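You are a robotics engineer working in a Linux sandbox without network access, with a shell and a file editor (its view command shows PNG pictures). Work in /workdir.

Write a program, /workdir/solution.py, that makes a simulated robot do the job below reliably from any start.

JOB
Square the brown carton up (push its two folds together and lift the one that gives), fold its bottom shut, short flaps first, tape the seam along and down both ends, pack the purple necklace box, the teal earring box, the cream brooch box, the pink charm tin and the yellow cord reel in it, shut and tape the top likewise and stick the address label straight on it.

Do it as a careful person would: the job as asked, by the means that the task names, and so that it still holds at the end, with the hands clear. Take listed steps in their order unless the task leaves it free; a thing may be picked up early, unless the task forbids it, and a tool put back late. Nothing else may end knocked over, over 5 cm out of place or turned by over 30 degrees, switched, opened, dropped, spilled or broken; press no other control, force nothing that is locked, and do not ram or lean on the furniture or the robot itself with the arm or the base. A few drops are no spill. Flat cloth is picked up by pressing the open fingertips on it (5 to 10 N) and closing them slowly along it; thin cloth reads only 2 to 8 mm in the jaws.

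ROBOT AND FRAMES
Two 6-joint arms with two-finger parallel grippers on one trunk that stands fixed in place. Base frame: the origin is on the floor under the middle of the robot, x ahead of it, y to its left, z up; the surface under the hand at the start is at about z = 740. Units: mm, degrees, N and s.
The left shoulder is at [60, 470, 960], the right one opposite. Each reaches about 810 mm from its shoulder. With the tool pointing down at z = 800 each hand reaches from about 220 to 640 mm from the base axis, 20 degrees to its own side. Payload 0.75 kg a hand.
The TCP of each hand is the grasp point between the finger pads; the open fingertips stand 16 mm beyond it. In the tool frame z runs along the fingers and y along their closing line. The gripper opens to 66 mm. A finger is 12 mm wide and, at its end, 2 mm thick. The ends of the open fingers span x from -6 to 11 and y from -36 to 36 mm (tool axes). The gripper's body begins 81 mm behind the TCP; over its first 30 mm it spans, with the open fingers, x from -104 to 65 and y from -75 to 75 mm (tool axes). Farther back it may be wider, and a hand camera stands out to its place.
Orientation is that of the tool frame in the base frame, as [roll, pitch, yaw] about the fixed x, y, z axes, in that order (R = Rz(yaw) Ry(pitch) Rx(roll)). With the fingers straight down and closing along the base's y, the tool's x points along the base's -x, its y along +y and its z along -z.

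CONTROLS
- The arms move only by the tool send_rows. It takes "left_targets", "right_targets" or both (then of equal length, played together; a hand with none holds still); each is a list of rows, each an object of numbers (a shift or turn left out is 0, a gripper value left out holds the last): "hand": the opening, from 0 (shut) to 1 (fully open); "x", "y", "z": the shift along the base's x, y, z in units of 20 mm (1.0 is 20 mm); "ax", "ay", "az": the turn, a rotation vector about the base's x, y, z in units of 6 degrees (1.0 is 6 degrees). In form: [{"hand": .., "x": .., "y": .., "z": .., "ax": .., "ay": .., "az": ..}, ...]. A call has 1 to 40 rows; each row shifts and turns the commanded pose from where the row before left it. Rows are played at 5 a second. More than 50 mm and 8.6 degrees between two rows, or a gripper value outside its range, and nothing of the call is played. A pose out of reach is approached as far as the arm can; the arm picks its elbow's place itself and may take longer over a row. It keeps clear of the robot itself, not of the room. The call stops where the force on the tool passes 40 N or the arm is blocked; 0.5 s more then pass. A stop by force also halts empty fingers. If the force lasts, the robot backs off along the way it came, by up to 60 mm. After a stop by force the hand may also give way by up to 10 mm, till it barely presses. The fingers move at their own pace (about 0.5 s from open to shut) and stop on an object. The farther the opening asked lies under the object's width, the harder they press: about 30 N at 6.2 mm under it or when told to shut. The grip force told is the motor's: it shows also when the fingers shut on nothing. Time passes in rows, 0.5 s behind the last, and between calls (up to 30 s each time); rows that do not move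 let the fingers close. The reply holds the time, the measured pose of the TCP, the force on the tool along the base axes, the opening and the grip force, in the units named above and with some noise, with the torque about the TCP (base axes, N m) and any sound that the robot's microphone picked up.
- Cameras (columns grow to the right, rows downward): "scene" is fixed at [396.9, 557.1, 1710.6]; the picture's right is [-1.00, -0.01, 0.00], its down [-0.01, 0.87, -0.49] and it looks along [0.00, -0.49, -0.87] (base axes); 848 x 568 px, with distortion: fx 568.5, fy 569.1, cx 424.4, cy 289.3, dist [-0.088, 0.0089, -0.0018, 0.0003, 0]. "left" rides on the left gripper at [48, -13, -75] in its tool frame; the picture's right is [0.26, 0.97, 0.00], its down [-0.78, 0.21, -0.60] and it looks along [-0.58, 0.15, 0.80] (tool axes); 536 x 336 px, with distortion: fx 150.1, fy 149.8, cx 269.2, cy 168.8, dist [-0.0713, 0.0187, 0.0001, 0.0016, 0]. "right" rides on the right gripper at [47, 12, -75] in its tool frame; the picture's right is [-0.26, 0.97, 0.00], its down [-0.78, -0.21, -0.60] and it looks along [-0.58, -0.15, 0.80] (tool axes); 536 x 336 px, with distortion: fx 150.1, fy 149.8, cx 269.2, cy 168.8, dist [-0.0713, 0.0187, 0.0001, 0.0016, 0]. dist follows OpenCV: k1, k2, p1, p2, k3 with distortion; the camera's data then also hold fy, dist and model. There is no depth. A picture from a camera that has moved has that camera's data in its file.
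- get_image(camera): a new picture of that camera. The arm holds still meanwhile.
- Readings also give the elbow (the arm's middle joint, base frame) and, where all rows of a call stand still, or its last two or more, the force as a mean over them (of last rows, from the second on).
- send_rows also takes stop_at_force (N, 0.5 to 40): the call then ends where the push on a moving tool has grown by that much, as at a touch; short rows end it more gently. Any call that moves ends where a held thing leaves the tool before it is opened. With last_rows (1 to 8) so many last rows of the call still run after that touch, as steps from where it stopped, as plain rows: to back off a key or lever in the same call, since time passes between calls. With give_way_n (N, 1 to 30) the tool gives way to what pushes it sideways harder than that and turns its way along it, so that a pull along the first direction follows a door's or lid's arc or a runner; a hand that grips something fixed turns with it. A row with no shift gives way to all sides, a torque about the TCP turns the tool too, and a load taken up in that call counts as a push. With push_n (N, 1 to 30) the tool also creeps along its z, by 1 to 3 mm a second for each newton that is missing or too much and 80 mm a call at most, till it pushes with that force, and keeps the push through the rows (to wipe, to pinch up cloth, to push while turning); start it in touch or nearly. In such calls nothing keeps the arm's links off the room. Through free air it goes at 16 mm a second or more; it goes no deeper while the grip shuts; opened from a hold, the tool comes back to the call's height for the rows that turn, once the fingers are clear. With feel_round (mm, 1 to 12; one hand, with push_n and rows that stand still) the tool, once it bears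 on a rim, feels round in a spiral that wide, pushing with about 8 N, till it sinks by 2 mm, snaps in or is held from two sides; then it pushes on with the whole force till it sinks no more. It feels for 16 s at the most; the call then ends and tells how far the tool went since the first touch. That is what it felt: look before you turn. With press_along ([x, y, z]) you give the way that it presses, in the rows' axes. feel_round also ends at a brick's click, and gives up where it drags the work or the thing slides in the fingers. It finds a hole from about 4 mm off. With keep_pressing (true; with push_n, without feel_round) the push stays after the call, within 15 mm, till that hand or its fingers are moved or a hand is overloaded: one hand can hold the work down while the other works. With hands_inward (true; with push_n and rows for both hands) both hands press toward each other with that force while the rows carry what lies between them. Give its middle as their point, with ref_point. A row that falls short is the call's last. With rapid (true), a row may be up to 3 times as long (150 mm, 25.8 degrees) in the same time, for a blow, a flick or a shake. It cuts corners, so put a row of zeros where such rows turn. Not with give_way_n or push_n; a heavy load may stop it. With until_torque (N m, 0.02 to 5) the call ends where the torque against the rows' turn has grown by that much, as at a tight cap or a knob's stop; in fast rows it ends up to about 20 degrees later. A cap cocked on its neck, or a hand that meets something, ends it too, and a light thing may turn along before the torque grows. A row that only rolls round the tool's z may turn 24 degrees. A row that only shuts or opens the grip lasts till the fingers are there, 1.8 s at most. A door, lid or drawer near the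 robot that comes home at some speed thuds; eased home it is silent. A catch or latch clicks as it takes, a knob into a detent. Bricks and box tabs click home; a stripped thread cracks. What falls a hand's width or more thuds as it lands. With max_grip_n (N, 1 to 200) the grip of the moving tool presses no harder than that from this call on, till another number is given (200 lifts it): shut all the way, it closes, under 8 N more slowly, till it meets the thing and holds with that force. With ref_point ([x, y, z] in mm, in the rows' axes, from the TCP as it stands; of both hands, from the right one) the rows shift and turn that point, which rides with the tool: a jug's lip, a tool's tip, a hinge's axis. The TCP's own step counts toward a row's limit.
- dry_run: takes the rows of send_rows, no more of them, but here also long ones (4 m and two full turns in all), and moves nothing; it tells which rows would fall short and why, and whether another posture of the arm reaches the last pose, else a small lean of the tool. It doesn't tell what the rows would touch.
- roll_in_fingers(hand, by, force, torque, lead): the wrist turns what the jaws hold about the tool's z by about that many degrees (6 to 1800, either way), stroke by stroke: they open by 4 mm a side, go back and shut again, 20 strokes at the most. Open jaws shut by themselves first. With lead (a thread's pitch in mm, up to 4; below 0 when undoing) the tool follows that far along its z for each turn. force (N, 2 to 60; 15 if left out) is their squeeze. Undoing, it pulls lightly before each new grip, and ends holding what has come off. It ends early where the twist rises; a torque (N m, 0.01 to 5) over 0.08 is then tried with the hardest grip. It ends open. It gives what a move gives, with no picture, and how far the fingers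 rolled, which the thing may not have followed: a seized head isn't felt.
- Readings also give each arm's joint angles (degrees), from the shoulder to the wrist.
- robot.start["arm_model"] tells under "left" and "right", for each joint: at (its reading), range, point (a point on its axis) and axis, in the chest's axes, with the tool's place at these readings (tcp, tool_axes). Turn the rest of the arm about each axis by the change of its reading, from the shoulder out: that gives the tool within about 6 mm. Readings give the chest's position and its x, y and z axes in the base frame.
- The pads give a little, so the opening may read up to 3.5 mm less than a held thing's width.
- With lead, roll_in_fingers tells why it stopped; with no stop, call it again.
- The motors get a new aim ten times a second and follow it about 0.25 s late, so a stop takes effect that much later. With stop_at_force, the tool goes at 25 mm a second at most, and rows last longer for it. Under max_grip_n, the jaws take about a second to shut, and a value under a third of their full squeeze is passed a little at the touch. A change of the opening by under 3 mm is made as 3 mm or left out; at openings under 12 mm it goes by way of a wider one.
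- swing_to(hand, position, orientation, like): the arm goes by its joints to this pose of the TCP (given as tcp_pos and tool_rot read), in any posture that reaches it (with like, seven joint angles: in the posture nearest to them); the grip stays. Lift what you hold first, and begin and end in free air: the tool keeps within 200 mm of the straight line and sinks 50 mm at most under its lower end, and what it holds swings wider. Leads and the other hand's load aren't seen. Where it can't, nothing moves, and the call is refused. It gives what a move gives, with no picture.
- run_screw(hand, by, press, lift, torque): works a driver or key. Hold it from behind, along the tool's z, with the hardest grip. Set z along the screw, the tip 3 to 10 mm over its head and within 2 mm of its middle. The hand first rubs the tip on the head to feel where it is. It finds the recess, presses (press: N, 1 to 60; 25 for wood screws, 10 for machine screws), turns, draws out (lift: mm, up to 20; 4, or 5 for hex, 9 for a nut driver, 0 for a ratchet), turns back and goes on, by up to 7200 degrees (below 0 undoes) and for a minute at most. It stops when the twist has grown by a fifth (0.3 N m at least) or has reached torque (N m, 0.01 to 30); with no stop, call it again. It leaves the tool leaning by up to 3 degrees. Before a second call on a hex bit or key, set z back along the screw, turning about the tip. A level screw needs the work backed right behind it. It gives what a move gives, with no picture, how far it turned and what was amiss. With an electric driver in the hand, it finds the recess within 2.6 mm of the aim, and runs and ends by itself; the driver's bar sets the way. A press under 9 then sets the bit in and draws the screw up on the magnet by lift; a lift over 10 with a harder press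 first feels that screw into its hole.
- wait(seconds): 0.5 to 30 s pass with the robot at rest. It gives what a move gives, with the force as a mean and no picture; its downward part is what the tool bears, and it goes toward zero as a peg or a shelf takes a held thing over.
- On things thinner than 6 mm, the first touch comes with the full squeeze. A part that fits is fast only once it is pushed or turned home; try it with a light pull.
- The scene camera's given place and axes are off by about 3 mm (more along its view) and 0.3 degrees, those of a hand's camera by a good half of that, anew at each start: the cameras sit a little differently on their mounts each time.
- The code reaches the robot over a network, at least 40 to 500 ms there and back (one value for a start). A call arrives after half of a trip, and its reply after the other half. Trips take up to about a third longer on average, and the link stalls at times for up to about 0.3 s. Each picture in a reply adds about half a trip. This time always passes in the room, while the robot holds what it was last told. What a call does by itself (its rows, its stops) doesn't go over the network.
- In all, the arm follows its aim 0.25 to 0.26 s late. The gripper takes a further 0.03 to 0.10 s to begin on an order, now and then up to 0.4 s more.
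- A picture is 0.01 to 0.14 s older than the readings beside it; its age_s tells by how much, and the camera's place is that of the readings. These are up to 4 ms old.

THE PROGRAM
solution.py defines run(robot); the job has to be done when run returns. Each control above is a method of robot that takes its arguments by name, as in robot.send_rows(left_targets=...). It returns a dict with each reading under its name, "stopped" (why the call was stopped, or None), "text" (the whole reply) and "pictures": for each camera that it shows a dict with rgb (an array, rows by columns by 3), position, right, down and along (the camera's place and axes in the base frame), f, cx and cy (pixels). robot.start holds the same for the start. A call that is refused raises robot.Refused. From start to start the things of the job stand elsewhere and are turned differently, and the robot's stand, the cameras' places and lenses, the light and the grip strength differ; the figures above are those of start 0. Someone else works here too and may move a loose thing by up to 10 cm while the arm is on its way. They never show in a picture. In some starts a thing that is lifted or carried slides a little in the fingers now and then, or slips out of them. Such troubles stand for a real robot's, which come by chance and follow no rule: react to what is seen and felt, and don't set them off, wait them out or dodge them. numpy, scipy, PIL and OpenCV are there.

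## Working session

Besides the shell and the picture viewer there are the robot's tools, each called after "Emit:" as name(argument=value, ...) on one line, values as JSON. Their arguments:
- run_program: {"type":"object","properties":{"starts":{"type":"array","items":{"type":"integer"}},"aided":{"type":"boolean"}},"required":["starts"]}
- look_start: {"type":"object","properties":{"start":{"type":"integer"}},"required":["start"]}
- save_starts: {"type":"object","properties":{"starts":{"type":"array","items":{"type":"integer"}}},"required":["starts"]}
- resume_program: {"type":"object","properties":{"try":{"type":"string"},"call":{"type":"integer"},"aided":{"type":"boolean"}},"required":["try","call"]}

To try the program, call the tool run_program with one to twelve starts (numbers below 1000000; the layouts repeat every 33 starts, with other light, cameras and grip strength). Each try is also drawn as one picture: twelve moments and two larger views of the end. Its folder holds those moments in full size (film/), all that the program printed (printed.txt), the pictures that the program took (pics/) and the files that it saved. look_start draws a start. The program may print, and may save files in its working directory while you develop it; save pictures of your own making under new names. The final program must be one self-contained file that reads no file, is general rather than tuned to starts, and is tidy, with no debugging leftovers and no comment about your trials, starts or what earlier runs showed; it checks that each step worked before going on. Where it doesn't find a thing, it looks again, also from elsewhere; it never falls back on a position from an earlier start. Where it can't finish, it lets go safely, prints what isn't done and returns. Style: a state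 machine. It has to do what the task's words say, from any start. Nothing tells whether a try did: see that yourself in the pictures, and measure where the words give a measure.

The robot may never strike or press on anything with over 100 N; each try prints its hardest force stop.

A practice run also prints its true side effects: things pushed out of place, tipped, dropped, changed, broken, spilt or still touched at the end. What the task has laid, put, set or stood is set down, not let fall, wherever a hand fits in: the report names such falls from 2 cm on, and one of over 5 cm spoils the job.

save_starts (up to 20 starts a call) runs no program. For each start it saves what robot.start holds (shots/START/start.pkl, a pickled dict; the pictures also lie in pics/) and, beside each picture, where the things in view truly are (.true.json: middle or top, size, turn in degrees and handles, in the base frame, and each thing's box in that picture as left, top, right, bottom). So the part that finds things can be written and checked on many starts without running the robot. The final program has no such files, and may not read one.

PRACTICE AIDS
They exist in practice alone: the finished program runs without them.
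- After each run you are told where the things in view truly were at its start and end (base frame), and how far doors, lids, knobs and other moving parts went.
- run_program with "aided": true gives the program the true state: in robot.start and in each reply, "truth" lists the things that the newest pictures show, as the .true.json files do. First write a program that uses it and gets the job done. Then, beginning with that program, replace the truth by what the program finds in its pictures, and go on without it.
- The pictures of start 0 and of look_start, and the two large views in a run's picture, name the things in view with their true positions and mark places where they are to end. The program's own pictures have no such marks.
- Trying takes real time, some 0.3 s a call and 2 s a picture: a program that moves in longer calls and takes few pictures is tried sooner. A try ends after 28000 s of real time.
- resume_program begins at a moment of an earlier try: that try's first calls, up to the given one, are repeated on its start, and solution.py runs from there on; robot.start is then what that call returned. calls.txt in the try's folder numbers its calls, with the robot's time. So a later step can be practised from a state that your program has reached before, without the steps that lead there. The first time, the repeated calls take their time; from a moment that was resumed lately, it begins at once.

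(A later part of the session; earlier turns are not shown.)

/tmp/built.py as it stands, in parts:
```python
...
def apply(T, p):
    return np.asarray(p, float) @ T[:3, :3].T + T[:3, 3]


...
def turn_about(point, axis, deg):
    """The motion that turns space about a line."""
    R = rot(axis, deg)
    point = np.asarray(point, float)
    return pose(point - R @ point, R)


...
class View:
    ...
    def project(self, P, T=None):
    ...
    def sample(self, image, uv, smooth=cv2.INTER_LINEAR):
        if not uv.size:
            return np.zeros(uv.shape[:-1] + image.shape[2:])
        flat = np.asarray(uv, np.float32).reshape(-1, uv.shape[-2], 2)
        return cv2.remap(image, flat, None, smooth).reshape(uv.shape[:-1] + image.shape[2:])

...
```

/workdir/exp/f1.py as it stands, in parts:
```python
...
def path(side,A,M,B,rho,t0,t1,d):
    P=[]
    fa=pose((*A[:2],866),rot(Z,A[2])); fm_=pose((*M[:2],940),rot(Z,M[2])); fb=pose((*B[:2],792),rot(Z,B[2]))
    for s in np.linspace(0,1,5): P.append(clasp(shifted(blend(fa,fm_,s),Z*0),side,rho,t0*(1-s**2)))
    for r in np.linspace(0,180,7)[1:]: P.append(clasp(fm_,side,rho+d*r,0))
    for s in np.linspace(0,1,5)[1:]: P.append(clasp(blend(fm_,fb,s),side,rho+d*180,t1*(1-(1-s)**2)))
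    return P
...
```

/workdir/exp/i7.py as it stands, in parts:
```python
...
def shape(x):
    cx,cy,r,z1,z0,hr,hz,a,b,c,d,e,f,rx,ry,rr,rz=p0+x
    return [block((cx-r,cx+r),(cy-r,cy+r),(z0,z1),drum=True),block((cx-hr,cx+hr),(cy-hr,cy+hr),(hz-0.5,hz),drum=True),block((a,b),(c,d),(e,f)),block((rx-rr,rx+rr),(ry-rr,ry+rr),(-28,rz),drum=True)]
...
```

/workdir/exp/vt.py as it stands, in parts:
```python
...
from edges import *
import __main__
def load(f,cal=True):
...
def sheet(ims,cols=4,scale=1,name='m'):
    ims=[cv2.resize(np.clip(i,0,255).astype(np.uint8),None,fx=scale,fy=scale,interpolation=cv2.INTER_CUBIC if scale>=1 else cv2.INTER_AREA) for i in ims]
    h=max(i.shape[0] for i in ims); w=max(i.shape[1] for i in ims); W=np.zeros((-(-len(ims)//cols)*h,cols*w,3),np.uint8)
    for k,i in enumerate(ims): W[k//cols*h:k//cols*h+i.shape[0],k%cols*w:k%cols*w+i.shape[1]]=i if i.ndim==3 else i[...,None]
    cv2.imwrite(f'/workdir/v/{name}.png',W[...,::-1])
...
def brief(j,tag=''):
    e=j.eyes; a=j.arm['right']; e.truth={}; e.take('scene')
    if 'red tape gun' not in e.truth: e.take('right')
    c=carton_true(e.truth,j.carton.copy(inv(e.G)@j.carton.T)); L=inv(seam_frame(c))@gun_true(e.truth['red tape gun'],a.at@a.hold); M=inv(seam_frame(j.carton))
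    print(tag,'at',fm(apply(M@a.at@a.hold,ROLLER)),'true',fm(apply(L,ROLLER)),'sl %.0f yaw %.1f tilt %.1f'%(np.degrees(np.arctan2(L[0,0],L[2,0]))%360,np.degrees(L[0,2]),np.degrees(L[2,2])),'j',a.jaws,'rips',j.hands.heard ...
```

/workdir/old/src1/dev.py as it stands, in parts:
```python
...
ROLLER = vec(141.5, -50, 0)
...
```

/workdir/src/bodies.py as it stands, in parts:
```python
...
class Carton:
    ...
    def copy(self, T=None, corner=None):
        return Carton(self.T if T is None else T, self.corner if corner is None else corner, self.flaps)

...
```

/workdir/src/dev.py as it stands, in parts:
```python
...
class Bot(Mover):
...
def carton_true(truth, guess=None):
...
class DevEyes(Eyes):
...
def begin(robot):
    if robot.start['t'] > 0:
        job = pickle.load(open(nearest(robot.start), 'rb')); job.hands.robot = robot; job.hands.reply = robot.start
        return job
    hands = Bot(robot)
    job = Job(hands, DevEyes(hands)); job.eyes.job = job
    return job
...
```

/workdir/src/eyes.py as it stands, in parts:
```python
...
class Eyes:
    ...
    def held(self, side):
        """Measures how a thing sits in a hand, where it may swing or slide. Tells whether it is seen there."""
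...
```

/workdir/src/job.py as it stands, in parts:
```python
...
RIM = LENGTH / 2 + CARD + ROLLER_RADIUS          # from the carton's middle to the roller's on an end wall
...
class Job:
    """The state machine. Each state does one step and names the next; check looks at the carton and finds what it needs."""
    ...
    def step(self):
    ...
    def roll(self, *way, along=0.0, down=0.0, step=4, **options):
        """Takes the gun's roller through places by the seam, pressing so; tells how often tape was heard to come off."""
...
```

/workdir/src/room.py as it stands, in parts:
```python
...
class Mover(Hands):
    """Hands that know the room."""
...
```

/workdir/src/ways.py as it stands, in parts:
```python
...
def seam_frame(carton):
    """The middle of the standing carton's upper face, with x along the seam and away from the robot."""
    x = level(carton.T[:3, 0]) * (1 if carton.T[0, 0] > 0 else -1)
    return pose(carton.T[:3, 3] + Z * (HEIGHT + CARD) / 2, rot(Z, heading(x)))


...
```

View /workdir/v/m.png

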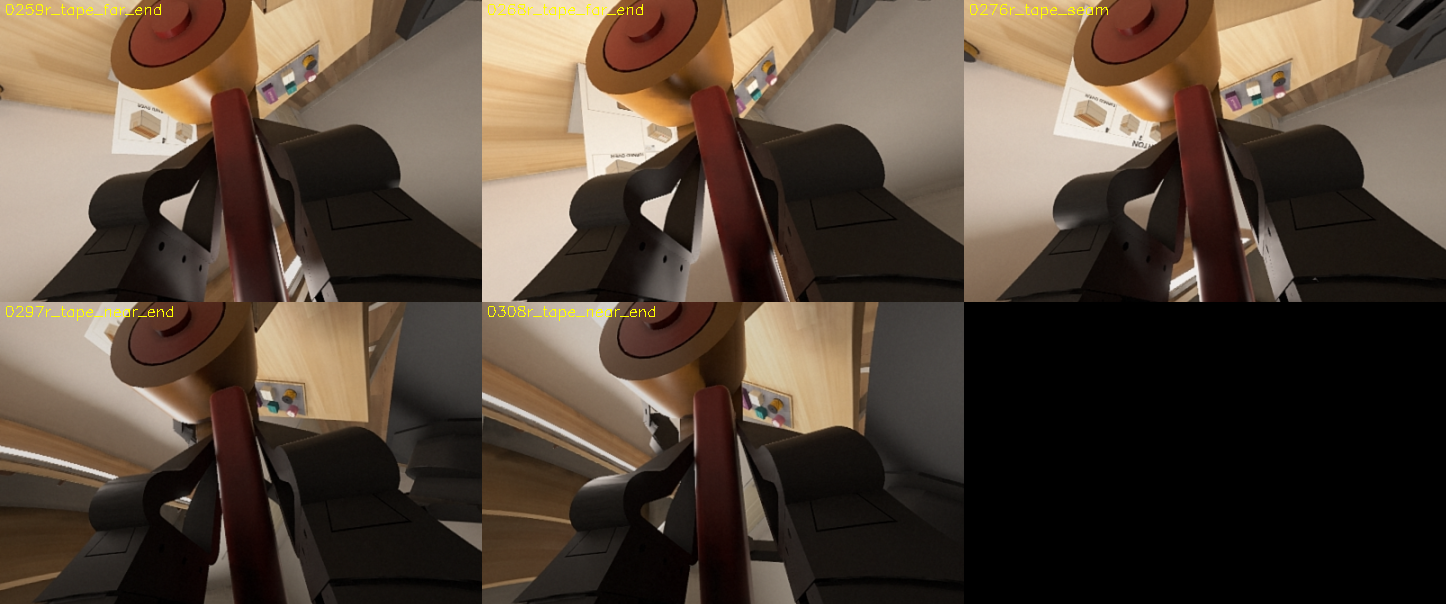

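Emit:
run_program(starts=[107], aided=true)

```text
start 107: the program ran to its end; ended at 2062 s after 1019 calls; force stops 0; side effects: none; picture: runs/135_start107/film.png
truly, at the start (base frame, mm): brown carton middle [439.0, 102.0, 742.0], turned -79.0 degrees; purple necklace box middle [390.0, 424.0, 765.0], turned 67.0 degrees; brown carton inside top [396.0, 93.0, 818.0], turned -79.0 degrees; teal earring box middle [468.0, 345.0, 767.0], turned 67.0 degrees; cream brooch box middle [500.0, 433.0, 766.0], turned 67.0 degrees; pink charm tin middle [562.0, 311.0, 768.0], turned 70.0 degrees; yellow cord reel middle [594.0, 400.0, 769.0], turned 70.0 degrees; address label middle [447.0, -462.0, 815.0], turned -76.0 degrees; brown carton back bottom flap middle [380.0, -62.0, 751.0], turned to 0.0 degrees (shut 90.0, open 0.0); brown carton front bottom flap middle [352.0, 85.0, 742.0], turned to 0.0 degrees (shut 90.0, open 0.0); brown carton back wall middle [467.0, -46.0, 751.0], turned to 178.0 degrees (shut 90.0, open 0.0); brown carton left bottom flap middle [350.0, 121.0, 748.0], turned to 0.0 degrees (shut 90.0, open 0.0); brown carton left wall middle [433.0, 136.0, 748.0], turned to 2.0 degrees (shut 90.0, open 0.0); brown carton back top flap middle [554.0, -29.0, 751.0], turned to 0.0 degrees (shut 90.0, open 0.0); brown carton front top flap middle [527.0, 118.0, 742.0], turned to 0.0 degrees (shut 90.0, open 0.0); brown carton left top flap middle [516.0, 152.0, 748.0], turned to 0.0 degrees (shut 90.0, open 0.0)
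truly, at the end (base frame, mm): brown carton middle [392.0, 10.0, 792.0], turned -33.0 degrees; address label middle [447.0, -462.0, 815.0], turned -76.0 degrees; brown carton left top flap middle [291.0, -15.0, 836.0], turned to 95.2 degrees (shut 90.0, open 0.0); brown carton back top flap middle [334.0, -90.0, 843.0], turned to 90.2 degrees (shut 90.0, open 0.0); brown carton front top flap middle [371.0, -22.0, 843.0], turned to 90.4 degrees (shut 90.0, open 0.0); brown carton right top flap middle [413.0, -98.0, 836.0], turned to 94.6 degrees (shut 90.0, open 0.0); brown carton left wall middle [259.0, 5.0, 792.0], turned to 87.5 degrees (shut 90.0, open 0.0); brown carton back wall middle [313.0, -122.0, 792.0], turned to 92.5 degrees (shut 90.0, open 0.0); brown carton right wall middle [446.0, -118.0, 792.0], turned to 87.5 degrees (shut 90.0, open 0.0); red tape gun middle [479.0, -318.0, 769.0], turned 2.0 degrees; label feeder middle [472.0, -456.0, 777.0], turned -76.0 degrees; grey project board middle [489.0, 388.0, 745.0], turned 70.0 degrees
truly, parts that move: brown carton back bottom flap turns from 90 (shut) to 0 (open) degrees: 0 at the start, -0.7 to 90.5 on the way, 90.1 at the end; brown carton front bottom flap turns from 90 (shut) to 0 (open) degrees: 0 at the start, 0 to 90.5 on the way, 90.3 at the end; brown carton back wall turns from 90 (shut) to 0 (open) degrees: 178 at the start, 45 to 178 on the way, 92.5 at the end; brown carton left bottom flap turns from 90 (shut) to 0 (open) degrees: 0 at the start, -0.5 to 160.9 on the way, 89.8 at the end; brown carton left wall turns from 90 (shut) to 0 (open) degrees: 2 at the start, 2 to 135 on the way, 87.5 at the end; brown carton back top flap turns from 90 (shut) to 0 (open) degrees: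 0 at the start, -114 to 90.4 on the way, 90.2 at the end; brown carton front top flap turns from 90 (shut) to 0 (open) degrees: 0 at the start, -115.8 to 90.5 on the way, 90.4 at the end; brown carton left top flap turns from 90 (shut) to 0 (open) degrees: 0 at the start, -0.3 to 159.7 on the way, 95.2 at the end
```

```bash
cd /workdir; grep -E "true|tape_|snap|^[a-z_]+: |return_gun|hold_flaps" runs/135_start107/log.txt | cut -c1-130
```

```text
[239] t=567 hold_flaps
[248] t=590 tape_far_end
125,-38,205 +1 at 111,3,-41 true 129,6,-53 sl 197 yaw 2.2 tilt -0.0 j 23.3 rips 1
125,2,205 +2 at 110,3,-0 true 128,5,-11 sl 197 yaw 3.3 tilt -0.1 j 23.3 rips 3
[263] t=620 tape_seam
104,12,172 +1 at 106,-1,10 true 95,-0,12 sl 176 yaw -0.3 tilt -0.1 j 21.8 rips 4
22,12,163 +4 at 23,-4,10 true 20,-2,12 sl 164 yaw -0.3 tilt -0.0 j 21.8 rips 8
22,12,163 +0 at 21,-1,10 true 19,0,12 sl 164 yaw -0.2 tilt -0.0 j 21.8 rips 9
-100,12,150 +6 at -97,-1,8 true -91,2,12 sl 147 yaw 0.1 tilt 0.9 j 22.0 rips 15
[286] t=670 tape_near_end
-125,-8,124 +0 at -114,-0,-13 true -126,1,-24 sl 131 yaw -2.9 tilt -0.0 j 23.0 rips 15
-125,-20,124 +0 at -113,-0,-24 true -125,2,-35 sl 131 yaw -2.6 tilt 0.0 j 23.2 rips 15
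-125,-56,126 +1 at -122,1,-61 true -126,3,-61 sl 130 yaw -3.4 tilt -2.0 j 23.5 rips 16
    [305] heard: snap
[307] t=702 return_gun
[659] t=1398 hold_flaps
[668] t=1421 tape_far_end
125,-38,205 +2 at 107,1,-42 true 126,4,-57 sl 196 yaw 2.2 tilt 0.8 j 23.2 rips 18
125,2,205 +2 at 107,2,-0 true 126,5,-15 sl 196 yaw 2.1 tilt 0.8 j 23.2 rips 20
[683] t=1450 tape_seam
104,12,172 +1 at 105,-1,14 true 100,-2,12 sl 174 yaw 3.3 tilt 0.9 j 21.8 rips 21
22,12,163 +4 at 24,-7,12 true 26,-3,11 sl 163 yaw -1.5 tilt 0.0 j 21.8 rips 25
tape_seam: the tape has parted
[702] t=1477 return_gun
    [703] heard: snap
[749] t=1562 hold_flaps
[758] t=1584 tape_far_end
125,-38,205 +2 at 110,1,-41 true 127,4,-53 sl 198 yaw 1.3 tilt 1.0 j 23.3 rips 27
125,2,205 +2 at 110,2,-1 true 126,1,-12 sl 198 yaw 5.0 tilt 0.3 j 23.3 rips 29
[773] t=1614 tape_seam
104,12,172 +1 at 105,-2,13 true 101,-2,12 sl 173 yaw 1.4 tilt 0.9 j 21.8 rips 30
22,12,163 +4 at 24,-5,11 true 23,-4,12 sl 165 yaw 1.3 tilt 1.0 j 21.8 rips 34
tape_seam: the tape has parted
[792] t=1641 return_gun
    [793] heard: snap
[839] t=1725 hold_flaps
[848] t=1748 tape_far_end
125,-38,205 +2 at 109,3,-43 true 126,4,-55 sl 197 yaw 3.4 tilt -0.1 j 23.5 rips 36
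125,2,205 +2 at 109,4,-1 true 127,6,-14 sl 197 yaw 3.6 tilt -0.3 j 23.5 rips 38
[863] t=1778 tape_seam
104,12,172 +1 at 103,1,11 true 87,2,12 sl 177 yaw 0.1 tilt 0.1 j 21.8 rips 39
22,12,163 +4 at 21,-5,11 true 18,-2,12 sl 165 yaw -0.7 tilt 0.1 j 21.8 rips 43
tape_seam: the tape has parted
[882] t=1805 return_gun
    [883] heard: snap
[929] t=1888 hold_flaps
[938] t=1911 tape_far_end
125,-38,205 +1 at 110,1,-40 true 126,4,-52 sl 197 yaw 2.4 tilt -0.0 j 23.4 rips 45
125,2,205 +2 at 109,2,0 true 127,6,-10 sl 197 yaw 2.6 tilt -0.2 j 23.4 rips 47
[953] t=1940 tape_seam
104,12,172 +1 at 103,-2,11 true 95,0,12 sl 175 yaw 0.1 tilt 0.2 j 21.8 rips 48
22,12,163 +4 at 20,-6,11 true 16,-5,12 sl 165 yaw -0.7 tilt 0.9 j 21.8 rips 52
22,12,163 +0 at 17,-5,11 true 15,-5,12 sl 165 yaw -0.8 tilt 0.9 j 21.8 rips 52
-100,12,150 +8 at -99,-2,9 true -96,0,12 sl 149 yaw -0.3 tilt 1.0 j 21.8 rips 60
[976] t=1988 tape_near_end
-125,-8,124 +1 at -116,0,-10 true -127,4,-21 sl 131 yaw -0.2 tilt 1.0 j 22.7 rips 61
-125,-20,124 +0 at -115,1,-23 true -127,2,-34 sl 131 yaw 0.3 tilt 2.0 j 22.8 rips 61
-125,-56,126 +2 at -126,1,-57 true -127,3,-56 sl 129 yaw -2.0 tilt -1.1 j 23.0 rips 63
    [995] heard: snap
[997] t=2021 return_gun
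```

```bash
cd /workdir; cat src/arms.py | sed -n 60,249p
```

```text
    def solve(self, T):
        """Joint readings that put the tool at a true pose; None if it is out of reach."""
        q = inverse(self.side, inv(self.stand) @ T)
        if q is None:
            return None
        q -= self.offsets
        return q if np.all(q > JOINT_LO + [1, 1, 12, 1, 1, 1]) and np.all(q < JOINT_HI - 1.5) else None

    def plan(self, run):
        """Commands for a run of joint readings and pushes, with friction and sag allowed for."""
        out, last, drift = [], self.aimed, self.drift
        for q, push in run:
            drift = np.clip(drift + (q - last) / 0.2, -1, 1)
            g = gravity(self.side, q)
            lead = drift * (FRICTION + LOAD_FRICTION * np.abs(g)) - SAG * g
            lead += GIVE * np.degrees((push + self.weight * Z) @ jacobian(self.side, q)[:3]) / 1000
            out.append((forward(self.side, q + lead)[0], q, drift, push))
            last = q
        return out

    def halted(self, way, reason):
        """A touch leaves the command on its way, as far as the tool got; other stops make it the measured pose."""
        if "measured one" in reason:
            self.command = self.raw.copy()
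        else:
            fine = [blend(A, B, s) for A, B in zip(way, way[1:]) for s in np.linspace(0, 1, 8)]
            lead = way[0][:3, 3] - forward(self.side, self.aimed)[0][:3, 3]
            ahead = unit(way[-1][:3, 3] - way[0][:3, 3] + 1e-9)
            here = shifted(self.raw, lead - ahead * (lead @ ahead))
            self.command = min(fine, key=lambda T: np.dot(gap(T, here), (1, 0.5)))
        self.aimed = self.q.copy()
        self.push = np.zeros(3)
        self.lost = True

    def resync(self):
        """In free air, what the tool is off its aim tells how far the robot's command has strayed."""
        aimed = forward(self.side, self.aimed)[0]
        self.command = pose(self.command[:3, 3] + self.raw[:3, 3] - aimed[:3, 3],
                            self.command[:3, :3] @ aimed[:3, :3].T @ self.raw[:3, :3])
        self.aimed = self.q.copy()
        self.lost = False


class Hands:
    """Moves one or both arms along true poses."""

    def __init__(self, robot):
        self.robot = robot
        self.reply = robot.start
        self.arm = {side: Arm(side, robot.start) for side in SIDE}
        self.heard = collections.Counter()

    def call(self, name, **arguments):
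        try:
            reply = getattr(self.robot, name)(**arguments)
        except self.robot.Refused as refusal:
            raise Trouble(str(refusal)) from refusal
        if "t" in reply:
            self.reply = reply
            for arm in self.arm.values():
                arm.read(reply)
            self.heard.update(re.findall(r"\w+", " ".join(re.findall(r"heard: (.*)", reply["text"]))))
        return reply

    def play(self, joints, jaws, in_step=False, **options):
        """Plays runs of joint readings, with the jaws set at once or in step with them. Gives the reason if the robot stopped."""
        plans = {s: self.arm[s].plan(run) for s, run in joints.items()}
        steps = {s: [] for s in plans}
        last = {s: self.arm[s].command for s in plans}
        for i in range(len(next(iter(plans.values())))):
            n = max(max(d / 48, a / 8.4) for d, a in (gap(last[s], plans[s][i][0]) for s in plans))
            n = max(1, math.ceil(n))
            for s in plans:
                steps[s] += [(blend(last[s], plans[s][i][0], (k + 1) / n),) + plans[s][i][1:] for k in range(n)]
                last[s] = plans[s][i][0]
        count = len(next(iter(steps.values())))
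        openings = {s: [None] * count for s in steps}
        for s, opening in jaws.items():
            openings[s] = np.linspace(self.arm[s].opening if in_step else opening, opening, count + 1)[1:]
            self.arm[s].opening = opening
        size = math.ceil(count / math.ceil(count / 40))
        for i in range(0, count, size):
            ways = {s: [self.arm[s].command] + [step[0] for step in steps[s][i:i + size]] for s in steps}
            rows = {s + "_targets": list(map(self.row, way, way[1:], openings[s][i:])) for s, way in ways.items()}
            reply = self.call("send_rows", **rows, **options)
            for s in steps:
                arm = self.arm[s]
                if reply["stopped"]:
                    arm.halted(ways[s], reply["stopped"])
                else:
                    arm.command, arm.aimed, arm.drift, arm.push = steps[s][i:i + size][-1]
            if reply["stopped"]:
                for arm in self.arm.values():
                    if "measured one" in reply["stopped"]:
                        arm.halted(None, reply["stopped"])
                return reply["stopped"]
        return None

    @staticmethod
    def row(A, B, opening):
        shift = (B[:3, 3] - A[:3, 3]) / 20
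        turn = to_rotvec(B[:3, :3] @ A[:3, :3].T) / 6
        row = dict(zip(("x", "y", "z", "ax", "ay", "az"), (round(float(v), 5) for v in (*shift, *turn))))
        if opening is not None:
            row["hand"] = float(np.clip(opening / OPEN, 0, 1))
        return row

    def move(self, left=None, right=None, step=25.0, turn=7.0, jaws=None, rest=1, push=None, least=1, **options):
        """Takes the tools straight through true poses, at so many mm and degrees a row."""
        jaws = jaws or {}
        ways = {s: w if isinstance(w, list) else [w] for s, w in (("left", left), ("right", right)) if w is not None}
        here = {s: self.arm[s].goal for s in SIDE if s in {*ways, *jaws, *(push or ())}}
        joints = {s: [self.arm[s].aimed] for s in here}
        for i in range(max([len(w) for w in ways.values()], default=0)):
            there = {s: ways[s][min(i, len(ways[s]) - 1)] if s in ways else here[s] for s in here}
            n = max(least, math.ceil(max(max(d / step, a / turn) for d, a in (gap(here[s], there[s]) for s in here)) - 1e-6))
            for s in here:
                for k in range(n):
                    T = blend(here[s], there[s], (k + 1) / n)
                    q = self.arm[s].solve(T)
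                    if q is None:
                        raise Trouble(f"the {s} hand cannot reach {np.round(T[:3, 3])}")
                    joints[s].append(q)
            here = there
        runs = {}
        for s, run in joints.items():
            before = self.arm[s].push
            after = np.asarray((push or {}).get(s, before), float)
            run = run[1:] or run * least
            run = [(q, before + (after - before) * (k + 1) / len(run)) for k, q in enumerate(run)]
            runs[s] = run + run[-1:] * rest
        if stopped := self.play(runs, jaws, **options):
            raise Trouble(stopped.partition(" (the")[0])

    def persist(self, **options):
        """A move that is taken up once more if the robot stops at a jerk."""
        try:
            self.move(**options)
        except Trouble:
            self.move(**options)

    def spread(self, routes, step):
        """Rows of joint readings, as many for each arm, that lead along routes."""
        runs = {s: [self.arm[s].aimed] for s in routes}
        for s, route in routes.items():
            for q in route:
                last = runs[s][-1]
                n = math.ceil(max(gap(forward(s, last)[0], forward(s, q)[0])[0], np.abs(q - last).max() * 5.5) / step)
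                runs[s] += list(np.linspace(last, q, n + 1)[1:]) + [q]
        count = max(map(len, runs.values()))
        return {s: (run + run[-1:] * count)[1:count] for s, run in runs.items()}

    def glide(self, runs, jaws):
        """Plays runs through free air. Gives the reason if the robot stopped, unless it has lost what it carried."""
        stopped = self.play({s: [(q, np.zeros(3)) for q in run] for s, run in runs.items()}, jaws)
        if stopped and "left the tool" in stopped:
            raise Trouble("what the hand carried has slipped out")
        return stopped

    def grip(self, left=None, right=None, rest=3, **options):
        jaws = {s: v for s, v in (("left", left), ("right", right)) if v is not None}
        self.move(jaws=jaws, rest=rest, **options)

    def free(self, left=None, right=None, within=2.5, **options):
        """A move through free air that ends on the pose."""
        ways = {s: w if isinstance(w, list) else [w] for s, w in (("left", left), ("right", right)) if w is not None}
        for attempt in range(3):
            self.move(**ways, **options)
            ways = {s: w[-1:] for s, w in ways.items() if gap(self.arm[s].at, w[-1])[0] > within or self.arm[s].lost}
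            if not ways or attempt == 2:
                break
            for s in ways:
                self.arm[s].resync()
        for s, way in ways.items():
            if gap(self.arm[s].at, way[-1])[0] > 14:
                raise Trouble(f"the {s} hand stops {gap(self.arm[s].at, way[-1])[0]:.0f} mm short")

    def touch(self, way, most, left=None, right=None, **options):
        """From these poses the hands feel their way on, by so many mm at most. Tells whether all met something."""
        starts = {s: T for s, T in (("left", left), ("right", right)) if T is not None}
        self.move(**starts, step=6, **options)
        trail = {s: (self.arm[s].goal[:3, 3] - self.arm[s].at[:3, 3]) @ way for s in starts}
        for depth in np.arange(3, most + 1, 3):
            self.move(**{s: shifted(starts[s], way * depth) for s in trail}, rest=1)
            trail = {s: min(before, behind) for s, before in trail.items()
                     if (behind := (self.arm[s].goal[:3, 3] - self.arm[s].at[:3, 3]) @ way) < min(before, 1.5) + 3.5}
            if not trail:
                return True
        return False
```

```bash
cd /workdir; cd exp; cat > walls.py <<'EOF'
"""walls.py RUN first last [near|far|top]: rectified views of a face in the saved pictures"""
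from vt import *
def face(v,which):
    c=v.d['things']['carton']
    if any(k.startswith('brown') for k in v.truth): t=carton_true(v.truth,c.copy(inv(v.d['G'])@c.T)); c=t.copy(v.d['G']@t.T)
    S=seam_frame(c)
    if which=='top': P=apply(S,np.dstack([*np.meshgrid(np.arange(-130,130,1.),np.arange(60,-60,-1.)),np.zeros((120,260))]))
    else:
        s=-1 if which=='near' else 1; a,b=np.meshgrid(np.arange(-80,80,1.)*s,np.arange(20,-100,-1.)); P=apply(S,np.dstack([np.full(a.shape,113.5*s),a,b]))
    im=np.ascontiguousarray(v.sample(v.rgb,v.project(P))); im=im*min(2.5,120/(im.mean()+1)); cv2.putText(im,v.name[:5],(2,10),0,0.35,(255,255,255)); return im
if __name__=='__main__':
    ims=[]
    for a in sys.argv[1:]:
        run,lo,hi,which,cams=(a.split(':')+['s'])[:5]
        ims+=[face(load(f,False),which) for f in sorted(glob.glob(f'/workdir/runs/{run}*/0*[{cams}]_*.pkl')+glob.glob(f'/workdir/runs/{run}*/1*[{cams}]_*.pkl')) if os.path.basename(f)[4] in cams and int(lo)<=int(os.path.basename(f)[:4])<=int(hi)]
    sheet(ims,1400//max(i.shape[1] for i in ims),1)
EOF
python3 walls.py 135:286:325:near 135:976:1002:near
```

```text
(no output)
```

View /workdir/v/m.png

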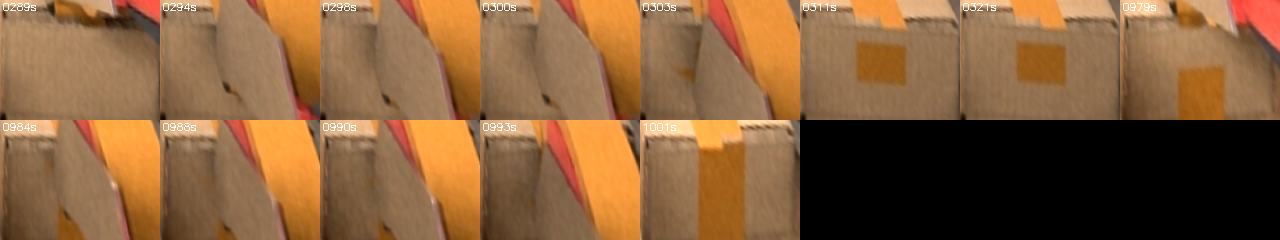

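```bash
cd /workdir; cat > solution.py <<'EOF'
import sys; sys.path[:0]=['/workdir/src','/workdir/exp']
from vt import *
def run(robot):
    j=begin(robot); Job.note=lambda *a:None; s=j; N=NEAR_SLANT
    call=Bot.call
    def C(h,name,**k):
        r=Mover.call(h,name,**k); h.n+=1
        for l in r['text'].split('\n'):
            if 'heard' in l: print(f'  [{h.n}]',l)
        return r
    Bot.call=C
    s.roll((10 - LENGTH / 2, 15, 138), least=2)
    s.eyes.held("right")
    s.roll((6 - RIM, 16, 132), (-RIM - 4, 8, N), rest=0)
    s.roll((-RIM - 5, -6, N)); brief(j,'before')
    for f in (3,6,11):
        s.roll((-RIM, -8, N), along=f, least=2); brief(j,f'dab {f}')
    s.roll((-RIM - 30, -8, N)); brief(j,'off')
    s.roll((-RIM - 6, -17, N), rest=0)
    s.roll((-RIM, -20, N), along=12, least=5); brief(j,'re')
    s.roll((-RIM - 30, -20, N)); brief(j,'off')
    s.roll((-RIM - 5, 8, N)); brief(j,'before')
    for f in (3,6,11):
        s.roll((-RIM, 6, N), along=f, least=2); brief(j,f'dab {f}')
    s.roll((-RIM - 30, -8, N)); brief(j,'off')
EOF
```

```text
(no output)
```

Emit:
resume_program(try="135_start107", call=286, aided=true)

```text
start 107: the program ran to its end; ended at 710 s after 30 calls; force stops 0; side effects: order carton front bottom is still touched; order gun is still touched; picture: runs/136_start107/film.png
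truly, at the start (base frame, mm): brown carton middle [439.0, 102.0, 742.0], turned -79.0 degrees; purple necklace box middle [390.0, 424.0, 765.0], turned 67.0 degrees; brown carton inside top [396.0, 93.0, 818.0], turned -79.0 degrees; teal earring box middle [468.0, 345.0, 767.0], turned 67.0 degrees; cream brooch box middle [500.0, 433.0, 766.0], turned 67.0 degrees; pink charm tin middle [562.0, 311.0, 768.0], turned 70.0 degrees; yellow cord reel middle [594.0, 400.0, 769.0], turned 70.0 degrees; address label middle [447.0, -462.0, 815.0], turned -76.0 degrees; brown carton back bottom flap middle [380.0, -62.0, 751.0], turned to 0.0 degrees (shut 90.0, open 0.0); brown carton front bottom flap middle [352.0, 85.0, 742.0], turned to 0.0 degrees (shut 90.0, open 0.0); brown carton back wall middle [467.0, -46.0, 751.0], turned to 178.0 degrees (shut 90.0, open 0.0); brown carton left bottom flap middle [350.0, 121.0, 748.0], turned to 0.0 degrees (shut 90.0, open 0.0); brown carton left wall middle [433.0, 136.0, 748.0], turned to 2.0 degrees (shut 90.0, open 0.0); brown carton back top flap middle [554.0, -29.0, 751.0], turned to 0.0 degrees (shut 90.0, open 0.0); brown carton front top flap middle [527.0, 118.0, 742.0], turned to 0.0 degrees (shut 90.0, open 0.0); brown carton left top flap middle [516.0, 152.0, 748.0], turned to 0.0 degrees (shut 90.0, open 0.0)
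truly, at the end (base frame, mm): brown carton middle [393.0, -2.0, 866.0], turned 147.0 degrees; purple necklace box middle [390.0, 424.0, 765.0], turned 67.0 degrees; brown carton inside top [351.0, -67.0, 911.0], turned 147.0 degrees; teal earring box middle [468.0, 345.0, 767.0], turned 67.0 degrees; cream brooch box middle [500.0, 433.0, 766.0], turned 67.0 degrees; pink charm tin middle [562.0, 311.0, 768.0], turned 70.0 degrees; yellow cord reel middle [594.0, 400.0, 769.0], turned 70.0 degrees; address label middle [447.0, -462.0, 815.0], turned -76.0 degrees; brown carton front bottom flap middle [372.0, -34.0, 917.0], turned to 90.5 degrees (shut 90.0, open 0.0); red tape gun middle [146.0, 71.0, 1026.0], turned -34.0 degrees; brown carton left bottom flap middle [411.0, -104.0, 909.0], turned to 96.3 degrees (shut 90.0, open 0.0); brown carton right bottom flap middle [285.0, -26.0, 909.0], turned to 96.1 degrees (shut 90.0, open 0.0); brown carton back bottom flap middle [324.0, -95.0, 917.0], turned to 90.3 degrees (shut 90.0, open 0.0); brown carton left wall middle [441.0, -126.0, 866.0], turned to 87.4 degrees (shut 90.0, open 0.0); brown carton right wall middle [254.0, -4.0, 866.0], turned to 87.4 degrees (shut 90.0, open 0.0); brown carton front top flap middle [392.0, -3.0, 778.0], turned to 0.5 degrees (shut 90.0, open 0.0)
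truly, parts that move: brown carton back bottom flap turns from 90 (shut) to 0 (open) degrees: 0 at the start, -0.7 to 90.5 on the way, 90.3 at the end; brown carton front bottom flap turns from 90 (shut) to 0 (open) degrees: 0 at the start, 0 to 90.5 on the way, 90.5 at the end; brown carton back wall turns from 90 (shut) to 0 (open) degrees: 178 at the start, 45 to 178 on the way, 92.6 at the end; brown carton left bottom flap turns from 90 (shut) to 0 (open) degrees: 0 at the start, -0.5 to 160.9 on the way, 96.3 at the end; brown carton left wall turns from 90 (shut) to 0 (open) degrees: 2 at the start, 2 to 135 on the way, 87.4 at the end; brown carton back top flap turns from 90 (shut) to 0 (open) degrees: 0 at the start, -0.7 to 5.6 on the way, 0.7 at the end; brown carton front top flap turns from 90 (shut) to 0 (open) degrees: 0 at the start, -0.2 to 4.2 on the way, 0.5 at the end; brown carton left top flap turns from 90 (shut) to 0 (open) degrees: 0 at the start, -0.3 to 2.1 on the way, 1.4 at the end
before at -131,-2,-12 true -132,2,-10 sl 125 yaw 0.0 tilt -0.0 j 21.8 rips 15
dab 3 at -125,-3,-14 true -126,0,-14 sl 126 yaw -0.9 tilt -0.0 j 22.0 rips 15
dab 6 at -122,-1,-14 true -127,1,-17 sl 128 yaw -1.6 tilt -0.1 j 22.1 rips 15
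dab 11 at -115,0,-13 true -125,2,-21 sl 130 yaw -2.6 tilt 0.0 j 22.8 rips 15
off at -156,-2,-12 true -168,2,-21 sl 130 yaw -0.6 tilt 0.0 j 22.9 rips 15
  [303] heard: snap, rip
re at -112,0,-25 true -125,4,-35 sl 131 yaw -1.9 tilt -0.0 j 23.3 rips 16
off at -157,-2,-25 true -170,2,-35 sl 131 yaw -0.5 tilt 0.1 j 23.2 rips 16
before at -131,-2,1 true -144,2,-10 sl 131 yaw -0.5 tilt 0.1 j 23.2 rips 16
dab 3 at -121,-1,-1 true -133,2,-11 sl 130 yaw -1.4 tilt -0.1 j 23.2 rips 16
dab 6 at -116,-1,0 true -128,4,-10 sl 130 yaw -1.6 tilt 0.0 j 23.2 rips 16
  [313] heard: rip
dab 11 at -113,-0,0 true -126,3,-11 sl 131 yaw -1.9 tilt -0.0 j 23.2 rips 17
off at -156,-1,-12 true -170,3,-24 sl 131 yaw -0.5 tilt 0.1 j 23.2 rips 17
```

```bash
cd /workdir/exp; python3 walls.py 136:286:400:near
```

```text
(no output)
```

View /workdir/v/m.png

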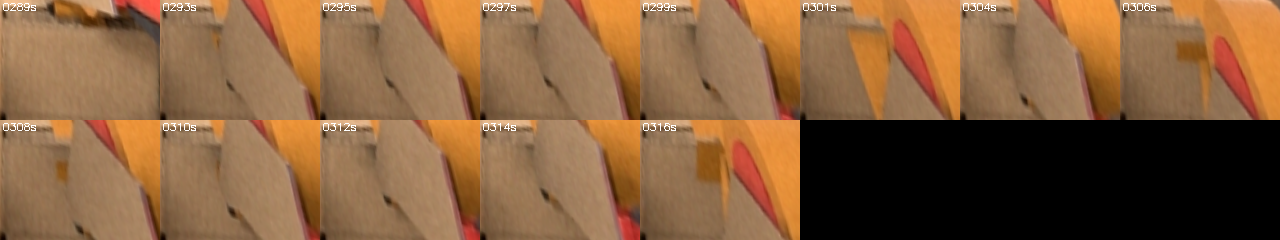

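```bash
cd /workdir/exp; cat > a2.py <<'EOF'
from walls import *
ims=[]
for run,n in (('136','0289'),('136','0293'),('136','0301'),('136','0306'),('136','0316'),('135','0321'),('135','0708'),('135','0798')):
    v=load(glob.glob(f'/workdir/runs/{run}*/{n}s*.pkl')[0] if glob.glob(f'/workdir/runs/{run}*/{n}s*.pkl') else sorted(f for f in glob.glob(f'/workdir/runs/{run}*/0*s_*.pkl') if os.path.basename(f)[:4]>n and os.path.basename(f)[4]=='s')[0],False); ims.append(face(v,'top'))
sheet(ims,3,1.8)
EOF
python3 a2.py
```

```text
(no output)
```

View /workdir/v/m.png

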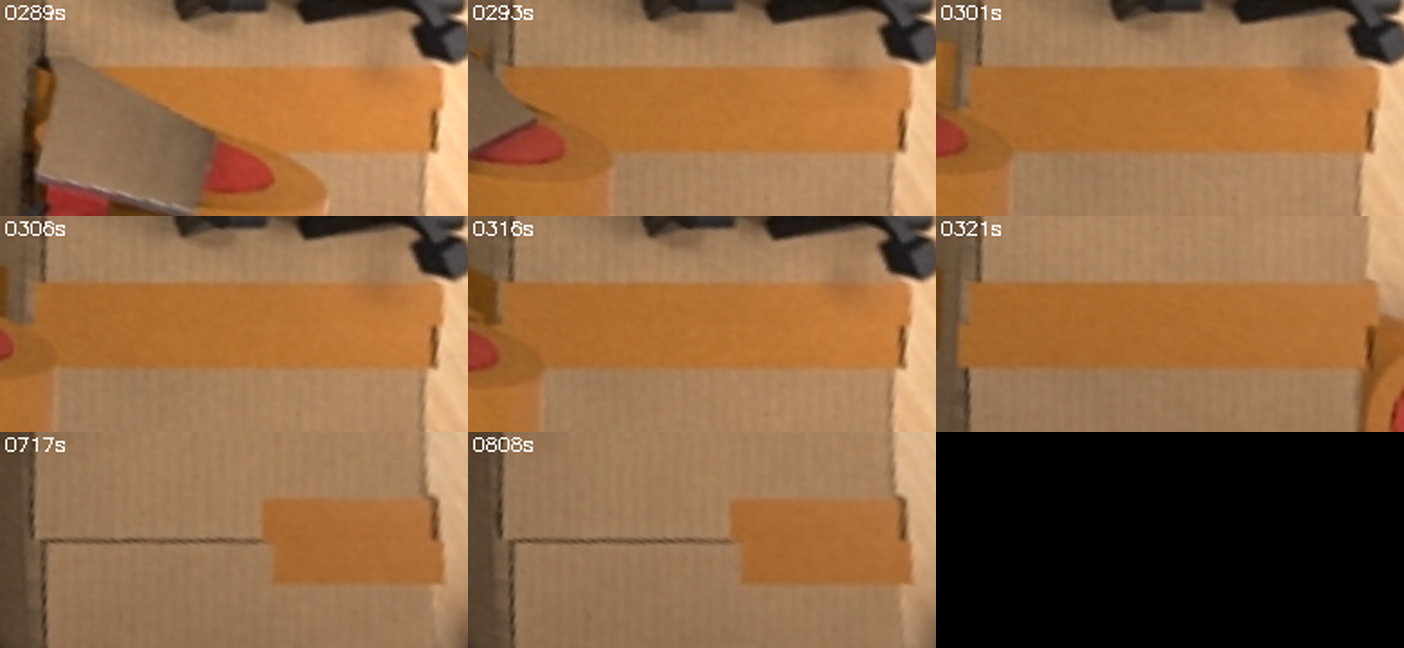

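```bash
cd /workdir; cat > exp/dabs.py <<'EOF'
from vt import *
import job as J
def hear():
    def C(h,name,**k):
        r=Mover.call(h,name,**k); h.n+=1
        for l in r['text'].split('\n'):
            if 'heard' in l and 'snap' in l: print(f'  [{h.n}]',l)
        return r
    Bot.call=C; Job.note=lambda *a:None; DevEyes.note=lambda *a:None
gp=J.gun_pose; YAW=[0]
def G(seam,along,height,slant):
    T=gp(seam,along,height,slant); return turn_about(apply(T,ROLLER),Z,YAW[0])@T
J.gun_pose=G
def dabs(s,cases):
    s.roll((10 - LENGTH / 2, 15, 138), least=2); s.eyes.held("right")
    for h,N,yaw,fs in cases:
        s.roll((6 - RIM, 16, 132), (-RIM - 4, 8, N), rest=0); YAW[0]=yaw
        s.roll((-RIM - 5, h+2, N), rest=0); out=[]
        for f in fs:
            out.append(s.roll((-RIM, h, N), along=f, least=4))
            if out[-1]: break
        brief(s,f'h{h} N{N} y{yaw} f{f} {"RIP" if out[-1] else "---"}')
        s.roll((-RIM - 5, h+2, N),least=2,rest=0); YAW[0]=0
        s.roll((-RIM - 2, 20, 130),(-RIM+20,26,140),(-100,22,150),rest=0)
        r=s.roll((-103,11.5,150),down=10,least=3)
        if out[-1] and not r: brief(s,'top silent')
        s.roll((10 - LENGTH / 2, 15, 138), least=2)
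EOF
cat > solution.py <<'EOF'
import sys; sys.path[:0]=['/workdir/src','/workdir/exp']
from dabs import *
def run(robot):
    j=begin(robot); hear(); F=(5,8,11,14,17)
    dabs(j,[(-8,124,0,F),(-2,124,0,F),(-8,124,4,F),(-8,124,-4,F),(-8,118,0,F),(-8,130,0,F),(-16,124,0,F),(2,124,0,F),(-8,124,0,F)])
EOF
```

```text
(no output)
```

Emit:
resume_program(try="135_start107", call=286, aided=true)

```text
start 107: the program ran to its end; ended at 930 s after 112 calls; force stops 0; side effects: order carton front bottom is still touched; order gun is still touched; picture: runs/137_start107/film.png
truly, at the start (base frame, mm): brown carton middle [439.0, 102.0, 742.0], turned -79.0 degrees; purple necklace box middle [390.0, 424.0, 765.0], turned 67.0 degrees; brown carton inside top [396.0, 93.0, 818.0], turned -79.0 degrees; teal earring box middle [468.0, 345.0, 767.0], turned 67.0 degrees; cream brooch box middle [500.0, 433.0, 766.0], turned 67.0 degrees; pink charm tin middle [562.0, 311.0, 768.0], turned 70.0 degrees; yellow cord reel middle [594.0, 400.0, 769.0], turned 70.0 degrees; address label middle [447.0, -462.0, 815.0], turned -76.0 degrees; brown carton back bottom flap middle [380.0, -62.0, 751.0], turned to 0.0 degrees (shut 90.0, open 0.0); brown carton front bottom flap middle [352.0, 85.0, 742.0], turned to 0.0 degrees (shut 90.0, open 0.0); brown carton back wall middle [467.0, -46.0, 751.0], turned to 178.0 degrees (shut 90.0, open 0.0); brown carton left bottom flap middle [350.0, 121.0, 748.0], turned to 0.0 degrees (shut 90.0, open 0.0); brown carton left wall middle [433.0, 136.0, 748.0], turned to 2.0 degrees (shut 90.0, open 0.0); brown carton back top flap middle [554.0, -29.0, 751.0], turned to 0.0 degrees (shut 90.0, open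 0.0); brown carton front top flap middle [527.0, 118.0, 742.0], turned to 0.0 degrees (shut 90.0, open 0.0); brown carton left top flap middle [516.0, 152.0, 748.0], turned to 0.0 degrees (shut 90.0, open 0.0)
truly, at the end (base frame, mm): brown carton middle [393.0, -3.0, 866.0], turned 147.0 degrees; purple necklace box middle [390.0, 424.0, 765.0], turned 67.0 degrees; brown carton inside top [351.0, -67.0, 911.0], turned 147.0 degrees; teal earring box middle [468.0, 345.0, 767.0], turned 67.0 degrees; cream brooch box middle [500.0, 433.0, 766.0], turned 67.0 degrees; pink charm tin middle [562.0, 311.0, 768.0], turned 70.0 degrees; yellow cord reel middle [594.0, 400.0, 769.0], turned 70.0 degrees; address label middle [447.0, -462.0, 815.0], turned -76.0 degrees; brown carton front bottom flap middle [372.0, -35.0, 917.0], turned to 90.5 degrees (shut 90.0, open 0.0); red tape gun middle [209.0, 22.0, 1071.0], turned -32.0 degrees; brown carton left bottom flap middle [411.0, -104.0, 909.0], turned to 96.2 degrees (shut 90.0, open 0.0); brown carton right bottom flap middle [285.0, -26.0, 909.0], turned to 96.0 degrees (shut 90.0, open 0.0); brown carton back bottom flap middle [324.0, -96.0, 917.0], turned to 89.9 degrees (shut 90.0, open 0.0); brown carton left wall middle [442.0, -127.0, 866.0], turned to 87.4 degrees (shut 90.0, open 0.0); brown carton right wall middle [254.0, -4.0, 866.0], turned to 87.4 degrees (shut 90.0, open 0.0); brown carton front top flap middle [393.0, -3.0, 778.0], turned to 0.3 degrees (shut 90.0, open 0.0)
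truly, parts that move: brown carton back bottom flap turns from 90 (shut) to 0 (open) degrees: 0 at the start, 0 to 90.4 on the way, 89.9 at the end; brown carton front bottom flap turns from 90 (shut) to 0 (open) degrees: 0 at the start, 0 to 90.5 on the way, 90.5 at the end; brown carton back wall turns from 90 (shut) to 0 (open) degrees: 178 at the start, 178 to 178 on the way, 178 at the end; brown carton left bottom flap turns from 90 (shut) to 0 (open) degrees: 0 at the start, 0 to 96.3 on the way, 96.2 at the end; brown carton left wall turns from 90 (shut) to 0 (open) degrees: 2 at the start, 2 to 87.4 on the way, 87.4 at the end; brown carton back top flap turns from 90 (shut) to 0 (open) degrees: 0 at the start, 0 to 0 on the way, 0 at the end; brown carton front top flap turns from 90 (shut) to 0 (open) degrees: 0 at the start, 0 to 0.6 on the way, 0.3 at the end; brown carton left top flap turns from 90 (shut) to 0 (open) degrees: 0 at the start, 0 to 0 on the way, 0 at the end
h-8 N124 y0 f14 RIP at -112,0,-13 true -126,2,-24 sl 132 yaw -2.4 tilt 0.1 j 23.3 rips 16
h-2 N124 y0 f14 RIP at -113,0,-6 true -126,2,-17 sl 132 yaw -2.4 tilt 0.1 j 23.2 rips 18
h-8 N124 y4 f14 RIP at -112,-1,-11 true -128,-0,-25 sl 133 yaw -1.3 tilt -2.1 j 23.6 rips 20
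top silent at -107,-9,4 true -124,-3,-0 sl 157 yaw -1.8 tilt 0.0 j 23.3 rips 20
h-8 N124 y-4 f17 --- at -113,-1,-9 true -128,5,-23 sl 133 yaw -7.7 tilt -2.0 j 23.6 rips 20
h-8 N118 y0 f17 --- at -113,-1,-10 true -127,3,-26 sl 127 yaw -3.0 tilt -1.9 j 23.4 rips 20
h-8 N130 y0 f17 --- at -110,-1,-9 true -128,5,-21 sl 138 yaw -3.7 tilt -1.9 j 23.4 rips 20
h-16 N124 y0 f17 --- at -112,-2,-17 true -126,4,-30 sl 132 yaw -3.6 tilt -2.0 j 23.4 rips 20
h2 N124 y0 f17 RIP at -112,-2,1 true -128,4,-13 sl 132 yaw -3.1 tilt -1.9 j 23.4 rips 21
top silent at -109,-7,7 true -128,-3,2 sl 157 yaw -0.8 tilt 0.0 j 23.3 rips 21
h-8 N124 y0 f17 RIP at -112,-2,-8 true -127,3,-21 sl 132 yaw -3.0 tilt -1.9 j 23.3 rips 22
top silent at -111,-9,11 true -131,-5,6 sl 158 yaw 0.1 tilt -0.0 j 23.3 rips 22
```

```bash
cd /workdir; cd exp; python3 walls.py 135:702:750:far:r 135:792:840:far:r; cat > ../solution.py <<'EOF'
import sys; sys.path[:0]=['/workdir/src','/workdir/exp']
from dabs import *
def run(robot):
    j=begin(robot); hear(); roll=Job.roll
    def R(s,*a,**k):
        r=roll(s,*a,**k); brief(j,f'{fm(a[-1])} +{r}')
        return r
    Job.roll=R
    j.step(); j.lay(104,70)
EOF
```

```text
(no output)
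```

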